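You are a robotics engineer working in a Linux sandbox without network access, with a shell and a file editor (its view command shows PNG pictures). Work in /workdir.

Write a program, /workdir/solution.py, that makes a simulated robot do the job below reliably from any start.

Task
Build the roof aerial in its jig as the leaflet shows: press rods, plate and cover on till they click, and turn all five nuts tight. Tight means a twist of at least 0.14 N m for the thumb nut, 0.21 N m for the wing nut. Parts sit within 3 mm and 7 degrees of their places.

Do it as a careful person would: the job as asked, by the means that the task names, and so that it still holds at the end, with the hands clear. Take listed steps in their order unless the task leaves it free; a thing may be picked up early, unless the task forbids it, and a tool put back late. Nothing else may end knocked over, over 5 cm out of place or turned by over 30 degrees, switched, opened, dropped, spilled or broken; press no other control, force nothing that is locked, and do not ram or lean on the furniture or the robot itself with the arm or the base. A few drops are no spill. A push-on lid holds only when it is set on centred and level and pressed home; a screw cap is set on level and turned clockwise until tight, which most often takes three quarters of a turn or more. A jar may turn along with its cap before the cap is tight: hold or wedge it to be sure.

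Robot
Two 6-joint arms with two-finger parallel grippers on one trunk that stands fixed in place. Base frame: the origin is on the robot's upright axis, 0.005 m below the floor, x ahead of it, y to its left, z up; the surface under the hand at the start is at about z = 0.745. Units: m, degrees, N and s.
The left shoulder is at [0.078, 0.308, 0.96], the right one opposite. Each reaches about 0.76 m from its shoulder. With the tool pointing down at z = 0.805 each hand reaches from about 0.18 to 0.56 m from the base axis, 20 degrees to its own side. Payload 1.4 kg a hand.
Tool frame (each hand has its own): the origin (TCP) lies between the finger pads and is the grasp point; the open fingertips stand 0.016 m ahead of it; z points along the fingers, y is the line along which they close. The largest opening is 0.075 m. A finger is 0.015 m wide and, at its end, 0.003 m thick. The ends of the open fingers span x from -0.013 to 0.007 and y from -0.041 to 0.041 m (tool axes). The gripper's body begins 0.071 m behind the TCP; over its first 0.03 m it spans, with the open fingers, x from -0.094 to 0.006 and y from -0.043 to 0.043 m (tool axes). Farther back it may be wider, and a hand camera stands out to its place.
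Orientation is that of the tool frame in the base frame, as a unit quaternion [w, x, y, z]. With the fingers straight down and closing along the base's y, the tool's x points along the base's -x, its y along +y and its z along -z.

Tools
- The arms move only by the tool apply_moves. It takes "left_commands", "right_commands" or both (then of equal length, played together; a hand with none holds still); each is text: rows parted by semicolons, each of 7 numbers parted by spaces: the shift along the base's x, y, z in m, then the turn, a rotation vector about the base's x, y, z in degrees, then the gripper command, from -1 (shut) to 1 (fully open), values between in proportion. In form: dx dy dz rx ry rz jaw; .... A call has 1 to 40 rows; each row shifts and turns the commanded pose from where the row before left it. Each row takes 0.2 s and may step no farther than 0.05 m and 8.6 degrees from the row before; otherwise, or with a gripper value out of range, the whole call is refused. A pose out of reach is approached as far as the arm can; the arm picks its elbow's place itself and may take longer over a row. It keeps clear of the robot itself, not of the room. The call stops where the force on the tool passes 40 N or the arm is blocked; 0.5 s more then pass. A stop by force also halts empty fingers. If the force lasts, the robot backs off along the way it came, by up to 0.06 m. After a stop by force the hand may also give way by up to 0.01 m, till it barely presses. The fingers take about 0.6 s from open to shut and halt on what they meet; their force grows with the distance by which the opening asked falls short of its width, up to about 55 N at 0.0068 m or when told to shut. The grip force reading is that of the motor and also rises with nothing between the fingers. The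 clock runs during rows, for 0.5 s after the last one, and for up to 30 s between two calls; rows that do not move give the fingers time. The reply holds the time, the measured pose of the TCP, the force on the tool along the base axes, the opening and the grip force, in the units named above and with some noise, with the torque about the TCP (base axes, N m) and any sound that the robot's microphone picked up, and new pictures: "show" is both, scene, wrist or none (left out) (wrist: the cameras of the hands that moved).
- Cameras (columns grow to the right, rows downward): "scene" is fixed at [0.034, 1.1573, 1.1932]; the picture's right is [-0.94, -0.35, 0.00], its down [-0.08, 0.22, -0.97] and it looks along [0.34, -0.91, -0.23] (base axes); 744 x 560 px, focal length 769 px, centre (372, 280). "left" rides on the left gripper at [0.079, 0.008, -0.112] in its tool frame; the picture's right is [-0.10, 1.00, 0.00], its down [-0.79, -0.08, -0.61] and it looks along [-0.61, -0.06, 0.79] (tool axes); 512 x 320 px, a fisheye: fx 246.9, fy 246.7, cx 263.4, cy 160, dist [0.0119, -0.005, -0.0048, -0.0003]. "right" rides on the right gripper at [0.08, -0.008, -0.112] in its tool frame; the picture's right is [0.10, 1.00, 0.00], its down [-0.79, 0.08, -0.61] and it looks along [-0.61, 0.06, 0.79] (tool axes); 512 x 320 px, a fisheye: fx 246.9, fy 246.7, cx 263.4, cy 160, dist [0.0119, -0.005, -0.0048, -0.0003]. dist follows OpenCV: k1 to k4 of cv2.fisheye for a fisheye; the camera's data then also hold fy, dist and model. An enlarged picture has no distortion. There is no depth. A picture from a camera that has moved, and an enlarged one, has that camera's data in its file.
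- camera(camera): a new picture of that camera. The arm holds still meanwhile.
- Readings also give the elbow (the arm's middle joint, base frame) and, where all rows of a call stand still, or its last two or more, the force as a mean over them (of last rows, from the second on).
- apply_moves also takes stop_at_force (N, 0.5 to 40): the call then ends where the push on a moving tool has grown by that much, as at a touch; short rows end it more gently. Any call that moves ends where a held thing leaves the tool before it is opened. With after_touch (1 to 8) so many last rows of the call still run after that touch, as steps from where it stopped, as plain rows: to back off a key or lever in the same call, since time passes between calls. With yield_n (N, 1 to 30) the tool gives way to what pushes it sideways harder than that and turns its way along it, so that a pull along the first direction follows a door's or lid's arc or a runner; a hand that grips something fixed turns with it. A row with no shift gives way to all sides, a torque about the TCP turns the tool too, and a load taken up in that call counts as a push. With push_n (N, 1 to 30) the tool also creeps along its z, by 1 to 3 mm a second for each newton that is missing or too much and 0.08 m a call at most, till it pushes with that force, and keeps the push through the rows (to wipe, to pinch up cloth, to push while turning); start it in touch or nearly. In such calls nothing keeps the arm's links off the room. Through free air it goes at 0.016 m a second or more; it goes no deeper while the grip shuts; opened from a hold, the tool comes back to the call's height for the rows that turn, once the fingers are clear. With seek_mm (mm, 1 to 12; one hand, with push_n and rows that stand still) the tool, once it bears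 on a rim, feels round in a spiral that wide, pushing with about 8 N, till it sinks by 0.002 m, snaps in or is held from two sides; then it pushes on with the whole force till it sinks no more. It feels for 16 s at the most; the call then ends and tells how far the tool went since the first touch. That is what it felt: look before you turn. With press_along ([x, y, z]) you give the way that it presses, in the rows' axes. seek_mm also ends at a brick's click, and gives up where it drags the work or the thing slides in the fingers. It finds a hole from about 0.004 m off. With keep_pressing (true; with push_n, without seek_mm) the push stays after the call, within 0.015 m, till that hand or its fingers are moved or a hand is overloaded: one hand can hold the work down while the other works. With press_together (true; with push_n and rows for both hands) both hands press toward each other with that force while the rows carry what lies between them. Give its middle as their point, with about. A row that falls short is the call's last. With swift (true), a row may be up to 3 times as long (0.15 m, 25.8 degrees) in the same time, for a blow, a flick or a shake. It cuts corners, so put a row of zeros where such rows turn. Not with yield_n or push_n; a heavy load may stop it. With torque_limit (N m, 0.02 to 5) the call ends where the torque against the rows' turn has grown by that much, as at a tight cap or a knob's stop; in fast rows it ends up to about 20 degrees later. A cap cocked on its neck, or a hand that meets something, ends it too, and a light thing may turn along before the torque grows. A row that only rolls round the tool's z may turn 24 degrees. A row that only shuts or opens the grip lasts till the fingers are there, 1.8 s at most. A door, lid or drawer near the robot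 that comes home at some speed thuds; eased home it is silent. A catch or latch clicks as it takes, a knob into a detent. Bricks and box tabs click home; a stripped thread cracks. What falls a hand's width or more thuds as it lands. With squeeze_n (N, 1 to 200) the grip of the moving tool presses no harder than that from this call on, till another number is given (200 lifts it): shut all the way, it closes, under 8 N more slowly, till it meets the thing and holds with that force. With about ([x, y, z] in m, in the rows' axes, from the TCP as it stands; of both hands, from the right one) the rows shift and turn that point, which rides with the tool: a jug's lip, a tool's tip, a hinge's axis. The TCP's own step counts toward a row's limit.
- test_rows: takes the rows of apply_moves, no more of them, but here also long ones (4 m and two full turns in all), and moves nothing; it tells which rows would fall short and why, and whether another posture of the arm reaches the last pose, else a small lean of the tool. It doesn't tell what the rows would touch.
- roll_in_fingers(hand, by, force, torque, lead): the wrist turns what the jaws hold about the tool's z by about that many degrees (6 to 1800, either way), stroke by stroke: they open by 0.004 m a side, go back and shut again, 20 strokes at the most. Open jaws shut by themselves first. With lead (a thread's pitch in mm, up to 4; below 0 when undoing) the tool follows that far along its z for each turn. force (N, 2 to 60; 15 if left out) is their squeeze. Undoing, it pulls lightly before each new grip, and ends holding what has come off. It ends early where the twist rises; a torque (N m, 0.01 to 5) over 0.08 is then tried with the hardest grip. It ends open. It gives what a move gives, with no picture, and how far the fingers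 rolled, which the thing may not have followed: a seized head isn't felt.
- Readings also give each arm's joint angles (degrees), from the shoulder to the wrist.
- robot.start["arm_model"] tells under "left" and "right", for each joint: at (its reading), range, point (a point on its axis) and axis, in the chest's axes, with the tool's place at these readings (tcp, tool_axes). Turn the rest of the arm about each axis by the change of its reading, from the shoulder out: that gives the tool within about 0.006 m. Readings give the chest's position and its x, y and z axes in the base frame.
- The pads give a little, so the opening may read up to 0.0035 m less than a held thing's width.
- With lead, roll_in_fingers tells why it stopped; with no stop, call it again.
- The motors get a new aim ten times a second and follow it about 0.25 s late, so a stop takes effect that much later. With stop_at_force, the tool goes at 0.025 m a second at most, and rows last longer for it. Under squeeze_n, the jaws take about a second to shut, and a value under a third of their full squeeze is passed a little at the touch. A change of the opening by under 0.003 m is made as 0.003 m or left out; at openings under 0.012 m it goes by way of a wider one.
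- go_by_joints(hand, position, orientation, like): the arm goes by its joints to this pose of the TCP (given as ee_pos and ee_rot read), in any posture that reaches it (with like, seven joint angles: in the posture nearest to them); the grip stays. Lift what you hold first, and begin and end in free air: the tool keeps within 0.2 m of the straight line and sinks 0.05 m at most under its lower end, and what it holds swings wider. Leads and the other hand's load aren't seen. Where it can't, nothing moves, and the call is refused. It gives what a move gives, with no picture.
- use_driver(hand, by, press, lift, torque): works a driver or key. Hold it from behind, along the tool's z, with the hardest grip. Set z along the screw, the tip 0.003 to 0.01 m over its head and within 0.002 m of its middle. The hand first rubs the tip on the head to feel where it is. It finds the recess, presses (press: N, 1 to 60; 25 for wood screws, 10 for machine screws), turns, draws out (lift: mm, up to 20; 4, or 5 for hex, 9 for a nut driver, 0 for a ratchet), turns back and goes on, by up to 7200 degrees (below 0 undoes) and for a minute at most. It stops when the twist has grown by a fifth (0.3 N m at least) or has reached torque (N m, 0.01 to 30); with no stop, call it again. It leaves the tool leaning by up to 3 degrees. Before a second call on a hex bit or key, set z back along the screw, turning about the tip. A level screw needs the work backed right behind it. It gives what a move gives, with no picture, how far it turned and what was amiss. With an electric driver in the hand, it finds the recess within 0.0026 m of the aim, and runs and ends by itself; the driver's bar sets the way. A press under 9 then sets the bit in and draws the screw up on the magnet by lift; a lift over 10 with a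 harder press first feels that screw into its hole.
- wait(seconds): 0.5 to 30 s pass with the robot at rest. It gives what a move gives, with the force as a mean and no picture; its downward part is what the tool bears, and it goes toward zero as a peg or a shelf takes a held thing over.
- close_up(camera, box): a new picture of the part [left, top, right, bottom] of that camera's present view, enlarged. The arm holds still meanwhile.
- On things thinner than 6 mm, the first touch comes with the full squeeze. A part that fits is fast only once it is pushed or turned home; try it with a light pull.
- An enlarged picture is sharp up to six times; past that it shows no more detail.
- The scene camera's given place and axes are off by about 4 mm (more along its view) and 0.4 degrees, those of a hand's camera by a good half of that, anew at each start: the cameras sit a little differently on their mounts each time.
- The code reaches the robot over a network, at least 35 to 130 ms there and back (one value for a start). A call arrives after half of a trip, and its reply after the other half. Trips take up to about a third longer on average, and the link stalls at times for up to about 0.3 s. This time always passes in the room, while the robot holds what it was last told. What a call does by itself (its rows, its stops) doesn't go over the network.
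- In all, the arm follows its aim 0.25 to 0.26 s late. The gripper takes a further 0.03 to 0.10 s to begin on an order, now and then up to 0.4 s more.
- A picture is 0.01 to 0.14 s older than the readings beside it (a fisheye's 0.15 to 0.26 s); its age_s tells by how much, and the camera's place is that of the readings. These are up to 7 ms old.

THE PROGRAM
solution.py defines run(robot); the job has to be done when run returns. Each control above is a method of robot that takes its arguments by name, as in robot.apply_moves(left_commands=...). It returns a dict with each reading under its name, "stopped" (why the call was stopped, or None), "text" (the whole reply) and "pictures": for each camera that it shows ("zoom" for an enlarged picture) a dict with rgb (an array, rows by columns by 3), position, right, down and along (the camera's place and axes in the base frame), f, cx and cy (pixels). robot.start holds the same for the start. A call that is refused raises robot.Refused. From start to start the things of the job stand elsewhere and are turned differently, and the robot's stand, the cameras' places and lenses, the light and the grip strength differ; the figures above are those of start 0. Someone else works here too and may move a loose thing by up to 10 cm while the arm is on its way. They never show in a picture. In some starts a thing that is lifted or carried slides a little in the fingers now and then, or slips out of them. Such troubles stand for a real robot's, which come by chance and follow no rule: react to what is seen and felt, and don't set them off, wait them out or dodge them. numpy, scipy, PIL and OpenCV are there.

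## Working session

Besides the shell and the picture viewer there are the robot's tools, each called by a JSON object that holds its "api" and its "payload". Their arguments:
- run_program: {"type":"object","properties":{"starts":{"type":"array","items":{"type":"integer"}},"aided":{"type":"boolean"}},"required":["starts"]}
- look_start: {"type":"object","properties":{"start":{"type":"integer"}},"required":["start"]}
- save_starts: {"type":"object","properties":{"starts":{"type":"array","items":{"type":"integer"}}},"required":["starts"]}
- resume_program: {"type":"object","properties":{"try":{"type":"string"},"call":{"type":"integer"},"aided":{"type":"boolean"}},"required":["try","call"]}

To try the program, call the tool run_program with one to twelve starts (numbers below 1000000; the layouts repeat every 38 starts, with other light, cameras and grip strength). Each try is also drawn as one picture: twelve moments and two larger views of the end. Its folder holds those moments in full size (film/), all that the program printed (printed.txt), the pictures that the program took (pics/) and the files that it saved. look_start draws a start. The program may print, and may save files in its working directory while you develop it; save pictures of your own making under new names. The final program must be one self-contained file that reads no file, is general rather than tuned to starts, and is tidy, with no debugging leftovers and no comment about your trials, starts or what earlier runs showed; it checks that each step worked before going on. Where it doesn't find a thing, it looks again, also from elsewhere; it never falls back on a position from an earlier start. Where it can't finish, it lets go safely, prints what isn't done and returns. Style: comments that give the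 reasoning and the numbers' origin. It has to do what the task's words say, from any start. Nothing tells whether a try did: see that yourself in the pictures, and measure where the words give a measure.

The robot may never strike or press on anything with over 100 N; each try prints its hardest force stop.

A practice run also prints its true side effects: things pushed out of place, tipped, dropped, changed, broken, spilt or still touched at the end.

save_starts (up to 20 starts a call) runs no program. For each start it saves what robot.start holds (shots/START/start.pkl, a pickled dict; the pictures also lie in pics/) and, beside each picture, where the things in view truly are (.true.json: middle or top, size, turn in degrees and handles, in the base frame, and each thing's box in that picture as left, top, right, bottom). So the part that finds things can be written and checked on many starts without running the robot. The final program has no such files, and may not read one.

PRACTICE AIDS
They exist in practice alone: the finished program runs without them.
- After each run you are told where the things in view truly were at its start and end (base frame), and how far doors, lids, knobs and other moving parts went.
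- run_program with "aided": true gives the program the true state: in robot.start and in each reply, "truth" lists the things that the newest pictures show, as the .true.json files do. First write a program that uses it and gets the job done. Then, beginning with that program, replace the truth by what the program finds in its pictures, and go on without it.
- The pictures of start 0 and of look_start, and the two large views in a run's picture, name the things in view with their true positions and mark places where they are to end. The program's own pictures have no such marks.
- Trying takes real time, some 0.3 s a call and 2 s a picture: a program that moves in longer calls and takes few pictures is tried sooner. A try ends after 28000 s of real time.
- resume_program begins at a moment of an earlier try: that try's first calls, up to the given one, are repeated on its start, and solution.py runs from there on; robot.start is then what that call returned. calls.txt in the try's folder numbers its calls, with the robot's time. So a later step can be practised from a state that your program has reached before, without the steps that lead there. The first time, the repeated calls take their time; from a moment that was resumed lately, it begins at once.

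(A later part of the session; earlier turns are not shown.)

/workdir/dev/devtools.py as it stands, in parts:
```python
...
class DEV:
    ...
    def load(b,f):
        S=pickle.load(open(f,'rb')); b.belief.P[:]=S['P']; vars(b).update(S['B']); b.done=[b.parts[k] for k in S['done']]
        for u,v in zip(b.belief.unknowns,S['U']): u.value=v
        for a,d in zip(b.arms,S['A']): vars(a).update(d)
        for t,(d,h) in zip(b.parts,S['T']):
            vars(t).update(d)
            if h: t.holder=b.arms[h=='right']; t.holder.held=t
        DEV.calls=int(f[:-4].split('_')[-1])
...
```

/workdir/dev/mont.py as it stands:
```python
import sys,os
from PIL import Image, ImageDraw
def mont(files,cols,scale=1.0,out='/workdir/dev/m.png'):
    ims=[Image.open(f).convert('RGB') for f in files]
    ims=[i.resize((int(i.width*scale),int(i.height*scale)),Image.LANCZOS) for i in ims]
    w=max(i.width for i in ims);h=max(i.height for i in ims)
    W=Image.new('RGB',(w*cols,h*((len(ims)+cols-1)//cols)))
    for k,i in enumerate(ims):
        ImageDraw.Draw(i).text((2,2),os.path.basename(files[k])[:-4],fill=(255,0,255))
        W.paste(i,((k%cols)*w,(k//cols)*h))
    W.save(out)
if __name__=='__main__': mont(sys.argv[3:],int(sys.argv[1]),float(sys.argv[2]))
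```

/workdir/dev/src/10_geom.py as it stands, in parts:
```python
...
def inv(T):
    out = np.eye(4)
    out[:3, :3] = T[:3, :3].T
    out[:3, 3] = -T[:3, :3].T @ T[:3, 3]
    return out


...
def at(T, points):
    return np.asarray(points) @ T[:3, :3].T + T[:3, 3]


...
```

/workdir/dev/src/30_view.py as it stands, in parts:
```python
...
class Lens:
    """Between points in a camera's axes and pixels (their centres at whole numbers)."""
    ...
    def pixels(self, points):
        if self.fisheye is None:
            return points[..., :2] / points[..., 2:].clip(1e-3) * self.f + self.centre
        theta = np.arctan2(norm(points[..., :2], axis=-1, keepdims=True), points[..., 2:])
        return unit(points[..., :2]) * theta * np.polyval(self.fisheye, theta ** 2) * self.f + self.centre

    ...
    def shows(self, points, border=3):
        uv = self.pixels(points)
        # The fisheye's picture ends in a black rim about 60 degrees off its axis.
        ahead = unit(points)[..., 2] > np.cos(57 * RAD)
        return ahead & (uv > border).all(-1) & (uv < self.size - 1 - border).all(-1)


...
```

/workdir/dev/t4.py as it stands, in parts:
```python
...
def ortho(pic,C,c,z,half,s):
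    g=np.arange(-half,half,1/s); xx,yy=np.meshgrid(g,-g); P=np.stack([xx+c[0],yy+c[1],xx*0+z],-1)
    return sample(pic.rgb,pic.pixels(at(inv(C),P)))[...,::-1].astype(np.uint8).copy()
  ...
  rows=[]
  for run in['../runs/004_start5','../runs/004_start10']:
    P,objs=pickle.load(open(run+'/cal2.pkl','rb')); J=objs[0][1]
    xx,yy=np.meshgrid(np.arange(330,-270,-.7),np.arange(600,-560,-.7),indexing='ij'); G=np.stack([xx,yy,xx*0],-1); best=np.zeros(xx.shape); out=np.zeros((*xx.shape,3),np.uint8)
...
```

{"api": "run_program", "payload": {"starts": [2,14], "aided": true}}

```text
start 2: the program ran to its end; ended at 124 s after 123 calls; force stops 0; side effects: none; picture: runs/013_start2/film.png
truly, at the start (base frame, m): dipole loop middle [0.46, -0.386, 0.774], turned -92.0 degrees; balun board middle [0.616, 0.191, 0.775], turned -2.0 degrees; reflector grid middle [0.457, -0.465, 0.816], turned 88.0 degrees; nylon washer middle [0.387, -0.196, 0.77], turned -92.0 degrees; mast saddle middle [0.544, -0.262, 0.765], turned -92.0 degrees; mast strap middle [0.606, -0.264, 0.776], turned -92.0 degrees; short director rod middle [0.402, 0.375, 0.771], turned -92.0 degrees; short director rod middle [0.697, 0.276, 0.766], turned 40.0 degrees; medium director rod middle [0.4, 0.299, 0.771], turned -92.0 degrees; medium director rod middle [0.571, 0.331, 0.771], turned -92.0 degrees; medium director rod middle [0.404, 0.413, 0.771], turned -92.0 degrees; long director rod middle [0.401, 0.337, 0.771], turned -92.0 degrees; long director rod middle [0.572, 0.369, 0.771], turned -92.0 degrees; terminal plate middle [0.383, 0.222, 0.775], turned -20.0 degrees; thumb nut middle [0.594, 0.031, 0.766], turned -141.0 degrees; terminal cover middle [0.373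, 0.026, 0.773], turned -88.0 degrees
truly, at the end (base frame, m): dipole loop middle [0.46, -0.386, 0.774], turned -92.0 degrees; balun board middle [0.616, 0.191, 0.775], turned -2.0 degrees; reflector grid middle [0.457, -0.465, 0.816], turned 88.0 degrees; nylon washer middle [0.387, -0.196, 0.77], turned -92.0 degrees; mast saddle middle [0.544, -0.262, 0.765], turned -92.0 degrees; mast strap middle [0.606, -0.264, 0.776], turned -92.0 degrees; short director rod middle [0.402, 0.375, 0.771], turned -92.0 degrees; short director rod middle [0.697, 0.276, 0.766], turned 40.0 degrees; medium director rod middle [0.4, 0.299, 0.771], turned -92.0 degrees; medium director rod middle [0.571, 0.331, 0.771], turned -92.0 degrees; medium director rod middle [0.404, 0.413, 0.771], turned -92.0 degrees; long director rod middle [0.401, 0.337, 0.771], turned -92.0 degrees; long director rod middle [0.572, 0.369, 0.771], turned -92.0 degrees; terminal plate middle [0.383, 0.222, 0.775], turned -20.0 degrees; thumb nut middle [0.508, -0.034, 0.766], turned 19.0 degrees; thumb nut middle [0.594, 0.031, 0.766], turned -141.0 degrees

start 14: the program ran to its end; ended at 130 s after 135 calls; force stops 0; side effects: none; picture: runs/013_start14/film.png
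truly, at the start (base frame, m): dipole loop middle [0.391, -0.261, 0.777], turned -88.0 degrees; balun board middle [0.505, 0.325, 0.778], turned 2.0 degrees; reflector grid middle [0.394, -0.34, 0.819], turned 92.0 degrees; nylon washer middle [0.304, -0.077, 0.773], turned -88.0 degrees; mast saddle middle [0.466, -0.131, 0.768], turned -88.0 degrees; mast strap middle [0.528, -0.129, 0.78], turned -88.0 degrees; short director rod middle [0.552, 0.384, 0.769], turned -173.0 degrees; short director rod middle [0.452, 0.424, 0.774], turned -88.0 degrees; medium director rod middle [0.282, 0.418, 0.774], turned -88.0 degrees; medium director rod middle [0.45, 0.462, 0.774], turned -88.0 degrees; medium director rod middle [0.278, 0.531, 0.774], turned -88.0 degrees; long director rod middle [0.28, 0.455, 0.774], turned -88.0 degrees; long director rod middle [0.513, 0.585, 0.762], turned 92.0 degrees; terminal plate middle [0.228, 0.305, 0.778], turned 130.0 degrees; thumb nut middle [0.508, 0.24, 0.769], turned -88.0 degrees; thumb nut middle [0.408, 0.101, 0.769], turned -5.0 degrees
truly, at the end (base frame, m): dipole loop middle [0.391, -0.261, 0.777], turned -88.0 degrees; balun board middle [0.505, 0.325, 0.778], turned 2.0 degrees; reflector grid middle [0.394, -0.34, 0.819], turned 92.0 degrees; nylon washer middle [0.304, -0.077, 0.773], turned -88.0 degrees; mast saddle middle [0.466, -0.131, 0.768], turned -88.0 degrees; mast strap middle [0.528, -0.129, 0.78], turned -88.0 degrees; short director rod middle [0.552, 0.384, 0.769], turned -173.0 degrees; short director rod middle [0.452, 0.424, 0.774], turned -88.0 degrees; medium director rod middle [0.282, 0.418, 0.774], turned -88.0 degrees; medium director rod middle [0.45, 0.462, 0.774], turned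 -88.0 degrees; medium director rod middle [0.278, 0.531, 0.774], turned -88.0 degrees; long director rod middle [0.28, 0.455, 0.774], turned -88.0 degrees; long director rod middle [0.513, 0.585, 0.762], turned 92.0 degrees; terminal plate middle [0.228, 0.305, 0.778], turned 130.0 degrees; thumb nut middle [0.508, 0.24, 0.769], turned -88.0 degrees; thumb nut middle [0.408, 0.101, 0.769], turned -5.0 degrees
```

```bash
cd /workdir/runs; cat 010_start2/out.txt | cut -c1-220
```

```text
cat: 010_start2/out.txt: No such file or directory
```

```bash
cd /workdir/runs; cat 013_start2/out.txt | grep -v swing | cut -c1-200; grep -E "fingers|rough|part|Error" 013_start14/out.txt | cut -c1-150
```

```text
[4 12s w14] rough jig left 0.93 0.7 [ 4.9  4.4 -2.1 -0.6 -4.5  0.6]
[5 12s w16]   fit 2 l jig  sc 0.82 len 834 d [-1.8  0.3 -0.1] [ 0.   3.3 -0. ] sur 3.65
[6 12s w17] fingers left 0.48 [ 0.6 -0.6  2.1  0.2  0.   0. ]
[9 21s w24] rough jig right 0.95 0.69 [ 5.   9.3 -0.4  2.  -6.1  0.5]
[10 21s w26]   fit 5 r jig  sc 0.78 len 760 d [-6.  -1.9  2.4] [-0.1  1.8 -0.2] sur 4.72
[11 21s w27] fingers right 0.5 [-1.3 -1.4 -1.8  0.3 -0.  -0. ]
[12 27s w29] stand [460.3 -51.  743.3   0.    0.   -3.6]
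[14 30s w32]   fit 7 l jig  sc 0.79 len 667 d [ 2.8  4.2 -0.2] [-0.2  0.5 -0. ] sur 2.76
[16 30s w35]  blob 8 [-95.  62.] 60 None [('cover', 0.82, 436, np.float64(0.99), [-0.4399999976158142, -0.019999999552965164]), ('wing nut', 0.38, 191), ('balun', 0.36, 329)]
[17 30s w37]  blob 9 [-95. 268.] 52 None [('plate', 0.83, 531, np.float64(0.97), [-0.4699999988079071, -0.0]), ('balun', 0.42, 329), ('strap', 0.41, 466)]
[18 30s w39]  blob 10 [ -8. 285.] 6 None [('thumb nut', 0.43, 112), ('wing nut', 0.41, 92), ('washer', 0.0, 0, np.float64(0.0), [0.0, 0.0])]
[20 36s w41]   fit 11 l jig  sc 0.8 len 680 d [-5.1  1.9 -1.4] [-0.   0.1  0. ] sur 1.16
[22 36s w44]  blob 12 [-79. 418.] 16 short rod [('short rod', 0.69, 305, np.float64(0.99), [-1.1299999952316284, -0.03999999910593033])]
[23 36s w45]  blob 13 [-81. 338.] 18 medium rod [('medium rod', 0.76, 307, np.float64(1.0), [-0.5099999904632568, -0.699999988079071])]
[24 36s w47]  blob 14 [-81. 455.] 15 medium rod [('medium rod', 0.72, 289, np.float64(0.97), [-0.44999998807907104, -0.49000000953674316])]
[25 36s w48]  blob 15 [ 95. 375.] 73 None [('wing nut', 0.41, 184, np.float64(0.94), [-0.4000000059604645, 0.05999999865889549]), ('washer', 0.35, 142), ('balun', 0.32, 290)]
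[26 36s w50]  blob 16 [ 93. 416.] 75 None [('wing nut', 0.49, 183, np.float64(0.83), [-0.20999999344348907, 0.28999999165534973]), ('strap', 0.3, 455), ('thumb nut', 0.24, 164)]
[27 36s w52]  blob 17 [-79. 378.] 79 None [('wing nut', 0.37, 189), ('thumb nut', 0.26, 44, np.float64(0.79), [0.0, 0.0]), ('dipole', 0.22, 433)]
[29 44s w55]   fit 18 l jig  sc 0.78 len 571 d [ 1.3 -0.6  0.5] [-0. -0. -0.] sur 1.1
[31 44s w57]  blob 19 [208. 330.] 21 short rod [('short rod', 0.74, 318, np.float64(0.93), [-1.2200000286102295, -0.05000000074505806])]
[32 44s w58]  blob 20 [ 92. 378.] 14 medium rod [('medium rod', 0.77, 306, np.float64(1.0), [-0.49000000953674316, -0.5199999809265137])]
[33 44s w60]  blob 21 [132. 242.] 35 None [('balun', 0.78, 313, np.float64(0.97), [-0.14000000059604645, -0.3199999928474426]), ('washer', 0.45, 142), ('wing nut', 0.41, 180)]
[34 44s w63]  blob 22 [ 94. 418.] 79 None [('wing nut', 0.5, 184, np.float64(0.76), [-0.25, 0.1599999964237213]), ('strap', 0.32, 402), ('saddle', 0.27, 404)]
[35 44s w64]  blob 23 [188. 339.] 9 None [('thumb nut', 0.39, 139, np.float64(0.69), [-0.09000000357627869, -0.009999999776482582]), ('wing nut', 0.36, 117), ('washer', 0.33, 126)]
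[37 50s w67]   fit 24 l jig  sc 0.83 len 447 d [0.4 0.8 0.6] [0.1 0.  0. ] sur 1.2
[39 50s w70]  blob 25 [184.  48.] 165 None [('thumb nut', 0.78, 160, np.float64(0.99), [-0.4300000071525574, -0.800000011920929]), ('washer', 0.57, 144), ('strap', 0.55, 441)]
[40 50s w72]  blob 26 [42.  8.] 13 None [('thumb nut', 0.79, 94, np.float64(0.99), [-0.699999988079071, -1.059999942779541]), ('washer', 0.63, 104), ('wing nut', 0.34, 106)]
[41 50s w73]  blob 27 [ 41. -48.] 15 None [('wing nut', 0.71, 151, np.float64(0.89), [-0.4000000059604645, -0.029999999329447746]), ('washer', 0.31, 113)]
[44 60s w78]   fit 28 r jig  sc 0.77 len 594 d [-0.8  2.2  2. ] [ 0.1  1.  -0.2] sur 2.75
[46 60s w80]  blob 29 [ -43. -132.] 18 None [('wing nut', 0.7, 175, np.float64(0.78), [-0.4399999976158142, -0.009999999776482582]), ('washer', 0.19, 142)]
[47 60s w81]  blob 30 [ -78. -155.] 13 None [('washer', 0.83, 142, np.float64(1.0), [-0.46000000834465027, -0.03999999910593033]), ('wing nut', 0.32, 184)]
[48 60s w82]  blob 31 [-169.  -76.] 17 None [('wing nut', 0.73, 177, np.float64(0.94), [-0.4399999976158142, 0.0])]
[50 64s w84]   fit 32 r jig  sc 0.78 len 618 d [6.3 3.1 2.7] [ 0.2  0.  -0. ] sur 2.53
[52 64s w87]  blob 33 [   5. -342.] 130 None [('dipole', 0.76, 499, np.float64(0.99), [-0.4099999964237213, 0.009999999776482582]), ('strap', 0.37, 402), ('saddle', 0.31, 378)]
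[53 64s w89]  blob 34 [ -59. -452.] 64 None [('saddle', 0.44, 465, np.float64(1.0), [-0.4300000071525574, -0.03999999910593033]), ('strap', 0.39, 466)]
[55 68s w91]   fit 35 r jig  sc 0.79 len 683 d [-0.   1.2  0.8] [0.1 0.2 0. ] sur 1.93
[57 68s w93]  blob 36 [ 141. -214.] 51 None [('strap', 0.79, 440, np.float64(1.0), [-0.49000000953674316, -0.699999988079071]), ('saddle', 0.48, 452)]
[58 68s w94]  blob 37 [  80. -214.] 48 None [('saddle', 0.81, 465, np.float64(0.9), [-0.4300000071525574, -0.009999999776482582])]
[60 72s w97]   fit 38 r jig  sc 0.8 len 382 d [-0.8 -1.4  0.5] [-0.   0.3 -0.2] sur 2.48
[62 72s w99]  blob 39 [184. -31.] 169 None [('reflector', 0.3, 290, np.float64(0.85), [-0.4300000071525574, -0.05000000074505806])]
[65 78s w103]   fit 40 l jig  sc 0.78 len 742 d [-2.8 -0.1 -1.7] [ 0.2  0.1 -0.2] sur 4.53
[67 78s w105]  blob 41 [-82. 381.] 14 long rod [('long rod', 0.73, 308, np.float64(0.97), [-0.15000000596046448, 0.41999998688697815])]
[69 81s w107]   fit 42 l jig  sc 0.75 len 712 d [ 1.6 -0.2  1. ] [-0. -0. -0.] sur 2.53
[72 83s w110]   fit 43 l jig  sc 0.0 len 0 d [ 0.  0. -0.] [0. 0. 0.] sur None
[75 85s w113]   fit 44 l jig  sc 0.8 len 643 d [-1.2 -0.2 -0.2] [ 0. -0. -0.] sur 1.92
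[78 87s w115]   fit 45 l jig  sc 0.81 len 851 d [ 0.8 -0.   0.8] [-0. -0.  0.] sur 2.1
[81 89s w118]   fit 46 l jig  sc 0.71 len 24 d [-0.3 -0.1 -0.1] [-0.  0.  0.] sur 0.46
[83 89s w120]  blob 47 [185. 110.] 108 None [('reflector', 0.42, 489, np.float64(0.88), [-0.4300000071525574, -0.07000000029802322])]
[85 93s w122]   fit 48 l jig  sc 0.78 len 428 d [-1.1 -0.1 -1.3] [-0.   0.1  0. ] sur 2.38
[88 95s w125]   fit 49 l jig  sc 0.83 len 629 d [0.4 0.5 0.5] [ 0. -0. -0.] sur 1.57
[91 97s w127]   fit 50 l jig  sc 0.0 len 0 d [-0.  0.  0.] [0. 0. 0.] sur None
[93 97s w129]  blob 51 [182.  18.] 195 None [('reflector', 0.43, 478, np.float64(0.91), [-0.4399999976158142, -0.05000000074505806])]
[96 104s w135]   fit 52 r jig  sc 0.75 len 349 d [-1.   0.6 -0.8] [ 0.1  0.1 -0. ] sur 2.07
[99 106s w137]   fit 53 r jig  sc 0.8 len 579 d [-0.3  0.3  0.3] [0.  0.1 0. ] sur 1.31
[102 108s w140]   fit 54 r jig  sc 0.0 len 0 d [ 0. -0. -0.] [0. 0. 0.] sur None
[104 108s w142]  blob 55 [184. -10.] 188 None [('reflector', 0.43, 427, np.float64(0.83), [-0.4399999976158142, -0.05000000074505806])]
[106 112s w144]   fit 56 r jig  sc 0.77 len 425 d [-1.1 -0.7 -1.1] [-0.1  0.1  0. ] sur 2.77
[109 114s w147]   fit 57 r jig  sc 0.79 len 669 d [1.1 0.8 0.7] [-0.1  0.1  0.2] sur 2.36
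[112 116s w149]   fit 58 r jig  sc 0.0 len 8 d [-0.  0. -0.] [0. 0. 0.] sur None
[114 116s w151]  blob 59 [184. -82.] 120 None [('reflector', 0.37, 458, np.float64(0.91), [-0.44999998807907104, -0.05000000074505806])]
[116 119s w153]   fit 60 r jig  sc 0.79 len 525 d [ 0.5 -0.5  0.4] [-0.1  0.  -0. ] sur 1.22
[119 121s w156]   fit 61 r jig  sc 0.78 len 698 d [ 0.2 -0.1  0.1] [-0.  0.  0.] sur 0.66
[122 123s w158]   fit 62 r jig  sc 0.71 len 42 d [-0.4  0.6  0.2] [ 0.   0.1 -0. ] sur 1.12
[123 123s w159] part short rod (array([208.9, 329.4,   7.9]), 'z0 -0.3 tilt 90 yaw -44')
[123 123s w159] part short rod (array([-84.2, 416.7,  13. ]), 'z0 0.0 tilt 0 yaw 180')
[123 123s w159] part medium rod (array([ 83.2, 377.8,  13. ]), 'z0 -0.3 tilt 1 yaw 180')
[123 123s w159] part medium rod (array([-84.1, 454.6,  13. ]), 'z0 -0.0 tilt 0 yaw 180')
[123 123s w159] part medium rod (array([-84.3, 340.6,  13. ]), 'z0 -0.0 tilt 0 yaw -180')
[123 123s w159] part long rod False
[123 123s w159] part long rod (array([-83.9, 379.1,  14.4]), 'z0 1.2 tilt 1 yaw -180')
[123 123s w159] part plate (array([-98.8, 263.8,  16.9]), 'z0 -0.3 tilt 1 yaw -108')
[123 123s w159] part dipole (array([   1.8, -340. ,   14.4]), 'z0 9.3 tilt 1 yaw 0')
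[123 123s w159] part balun (array([133.8, 240. ,  15. ]), 'z0 7.9 tilt 0 yaw 90')
[123 123s w159] part thumb nut (array([34.1, 11.9,  8. ]), 'z0 -0.0 tilt 0 yaw 90')
[123 123s w159] part thumb nut (array([117.5,  80.1,   8. ]), 'z0 -0.0 tilt 0 yaw 90')
[123 123s w159] part cover (array([-102.2,   66.6,   15.2]), 'z0 -0.1 tilt 0 yaw -176')
[123 123s w159] part reflector False
[123 123s w159] part washer (array([ -79.7, -154.6,   10.7]), 'z0 8.7 tilt 0 yaw 90')
[123 123s w159] part wing nut (array([-164.2,  -75.9,    7. ]), 'z0 0.1 tilt 89 yaw 176')
[123 123s w159] part saddle (array([  78.2, -214.2,    6.8]), 'z0 -0.1 tilt 0 yaw 180')
[123 123s w159] part strap (array([ 140.7, -213.7,   16.7]), 'z0 7.8 tilt 0 yaw -180')
[123 123s w159] part wing nut (array([ -42.2, -132.4,    7. ]), 'z0 0.0 tilt 88 yaw 174')
[123 123s w159] part wing nut (array([ 39. , -46.5,   7. ]), 'z0 0.0 tilt 88 yaw -170')
[4 13s w15] rough jig left 0.95 0.77 [ 2.1  6.   1.7 -0.8 -3.9 -0.5]
[6 13s w18] fingers left 0.51 [-0.3  1.   2.7  0.2 -0.  -0.1]
[9 22s w25] rough jig right 0.93 0.76 [ 4.4  4.2 -2.   1.3 -3.7  0.1]
[11 22s w28] fingers right 0.43 [-0.2 -0.4  3.4  0.1 -0.  -0. ]
[135 130s w180] part short rod (array([194. , 275.7,   7.9]), 'z0 -0.4 tilt 89 yaw 98')
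[135 130s w180] part short rod (array([120.6, 301.9,  13.1]), 'z0 -0.4 tilt 2 yaw -179')
[135 130s w180] part medium rod (array([-60.5, 432.7,  21.9]), 'z0 8.0 tilt 4 yaw 180')
[135 130s w180] part medium rod (array([-40.7, 309.9,  32.2]), 'z0 17.9 tilt 5 yaw -180')
[135 130s w180] part medium rod (array([119.7, 340.8,  13.1]), 'z0 -0.5 tilt 2 yaw -180')
[135 130s w180] part long rod (array([189.9, 469.1,   1.5]), 'z0 -11.9 tilt 60 yaw 178')
[135 130s w180] part long rod (array([-49.7, 350.8,  13. ]), 'z0 -0.4 tilt 2 yaw -179')
[135 130s w180] part plate (array([-142. ,  232.5,   17. ]), 'z0 -0.7 tilt 2 yaw -143')
[135 130s w180] part dipole (array([   0.7, -340. ,   14.8]), 'z0 9.6 tilt 1 yaw 0')
[135 130s w180] part balun (array([ 49.4, 189.2,   8. ]), 'z0 0.4 tilt 1 yaw 91')
[135 130s w180] part thumb nut (array([46.9, -4.9,  8. ]), 'z0 -0.0 tilt 0 yaw 91')
[135 130s w180] part thumb nut (array([-10.9, 295.8,   8. ]), 'z0 -0.0 tilt 0 yaw 91')
[135 130s w180] part cover (array([-171.8,  284.8,   15. ]), 'z0 -0.7 tilt 1 yaw -90')
[135 130s w180] part reflector False
[135 130s w180] part washer (array([149. , 566.1,   9.3]), 'z0 7.2 tilt 0 yaw 89')
[135 130s w180] part wing nut (array([ 44.5, -95.5,   7. ]), 'z0 0.0 tilt 88 yaw -128')
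[135 130s w180] part saddle (array([ 138.6, -215.4,    6.8]), 'z0 -0.4 tilt 0 yaw 180')
[135 130s w180] part strap (array([-156.9,  351.5,    1.8]), 'z0 -7.1 tilt 1 yaw -180')
[135 130s w180] part wing nut (array([-86. , -80.2,   7. ]), 'z0 0.0 tilt 88 yaw -47')
[135 130s w180] part wing nut (array([-71. , -39.8,   7. ]), 'z0 -0.0 tilt 88 yaw 132')
```

```bash
cd /workdir/runs; grep -E "fit|stand" 013_start14/out.txt | head -12 | cut -c1-150; python3 ../dev/mont.py 3 0.9 013_start2/f*_00[1237]_* 013_start14/f*_00[12678]_*
```

```text
[5 13s w17]   fit 2 l jig  sc 0.79 len 833 d [-1.   0.6  1.3] [-0.3 -5.4  0.2] sur 4.5
[10 22s w27]   fit 5 r jig  sc 0.78 len 708 d [-3.1 -1.1  4.1] [-0.7  4.1 -0.4] sur 4.92
[12 28s w30] stand [342.8  91.  747.8  -0.   -0.    8.4]
[14 31s w32]   fit 7 l jig  sc 0.76 len 579 d [15.9  0.7 -2.6] [-0.4  2.2  0. ] sur 5.91
[20 36s w41]   fit 11 l jig  sc 0.35 len 613 d [21.  -6.3 -1.5] [-2.3 -0.8  0.3] sur None
[30 44s w57]   fit 19 l jig  sc 0.18 len 575 d [ 3.7 -1.   0.3] [-0.1 -0.1 -0. ] sur None
[40 53s w72]   fit 27 l jig  sc 0.43 len 152 d [-4.1  0.3  0.5] [ 0.2 -0.   0.1] sur 2.98
[52 65s w90]   fit 36 r jig  sc 0.77 len 585 d [ 3.6  2.2 -0.5] [0.2 0.3 0. ] sur 2.3
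[59 68s w97]   fit 41 r jig  sc 0.78 len 663 d [-12.6   1.    0.3] [0.5 0.6 0. ] sur 4.77
[64 72s w104]   fit 44 r jig  sc 0.75 len 668 d [-1.3 -2.5  0.7] [-0.1  0.   0. ] sur 1.59
[69 76s w109]   fit 47 r jig  sc 0.82 len 365 d [-0.6 -2.9  0.3] [-0.2  0.4 -0.1] sur 3.13
[74 83s w116]   fit 49 l jig  sc 0.27 len 705 d [-0.5  1.3 -0.6] [-0.   0.   0.1] sur None
```

View /workdir/dev/m.png

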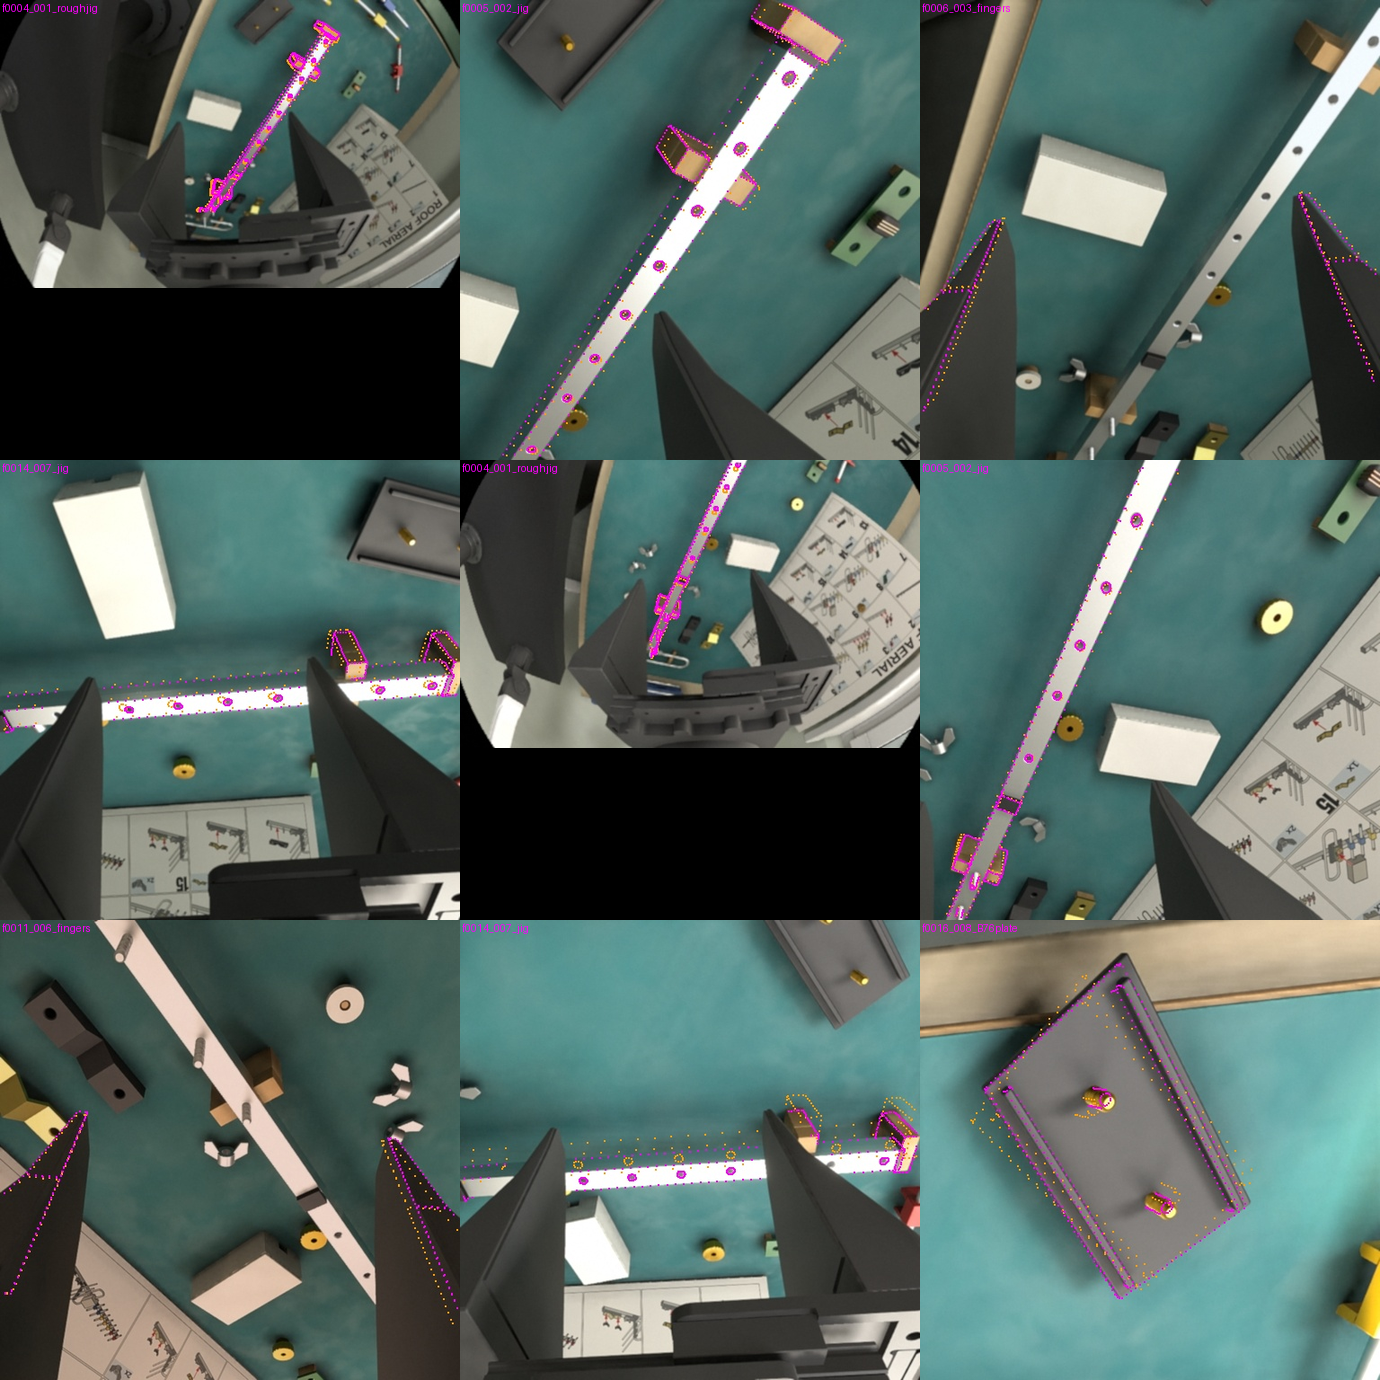

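```bash
cd /workdir/dev; cat > t5.py <<'E'
from t4 import *
rows=[]
for run in['../runs/004_start5','../runs/004_start10']:
    P,objs=pickle.load(open(run+'/cal2.pkl','rb')); J=objs[0][1]
    for cs in([(-180,-200),(-180,250),(-180,482)],[(60,482),(100,-462),(192,-198)]):
      row=[]
      for c in cs:
        L=[]
        for v in P:
            if v['score']<.5: continue
            C=inv(J)@v['T']; q=at(inv(C),[*c,0])
            for p in v['pics']:
                pic=Lens({**p,'rgb':np.zeros((512,512))}); uv=pic.pixels(q)
                if pic.shows(q,30) and q[1]/q[2]<-.2: L.append((np.dot(C[:3,3]-[*c,0],[1,0,0] if c[0]==-180 else [0,1,0])/C[2,3],C,p))
        L.sort(key=lambda l:l[0])
        for l in ([L[0],L[-1]] if L else [None,None]):
            if l is None: row.append(np.zeros((240,240,3),np.uint8)); continue
            s,C,p=l; pic=Lens({**p,'rgb':np.zeros((512,512))}); pic.rgb=cv2.imread(p['file'])[...,::-1]
            im=ortho(pic,C,c,0,20,6)
            for k in range(0,240,30): im[k,::6]=255; im[::6,k]=255
            cv2.putText(im,'%s %.2f'%(c,s),(0,12),0,.45,(255,0,255)); row.append(im)
      rows.append(np.hstack(row))
cv2.imwrite('m.png',np.vstack(rows))
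E
python3 t5.py
```

```text
(no output)
```

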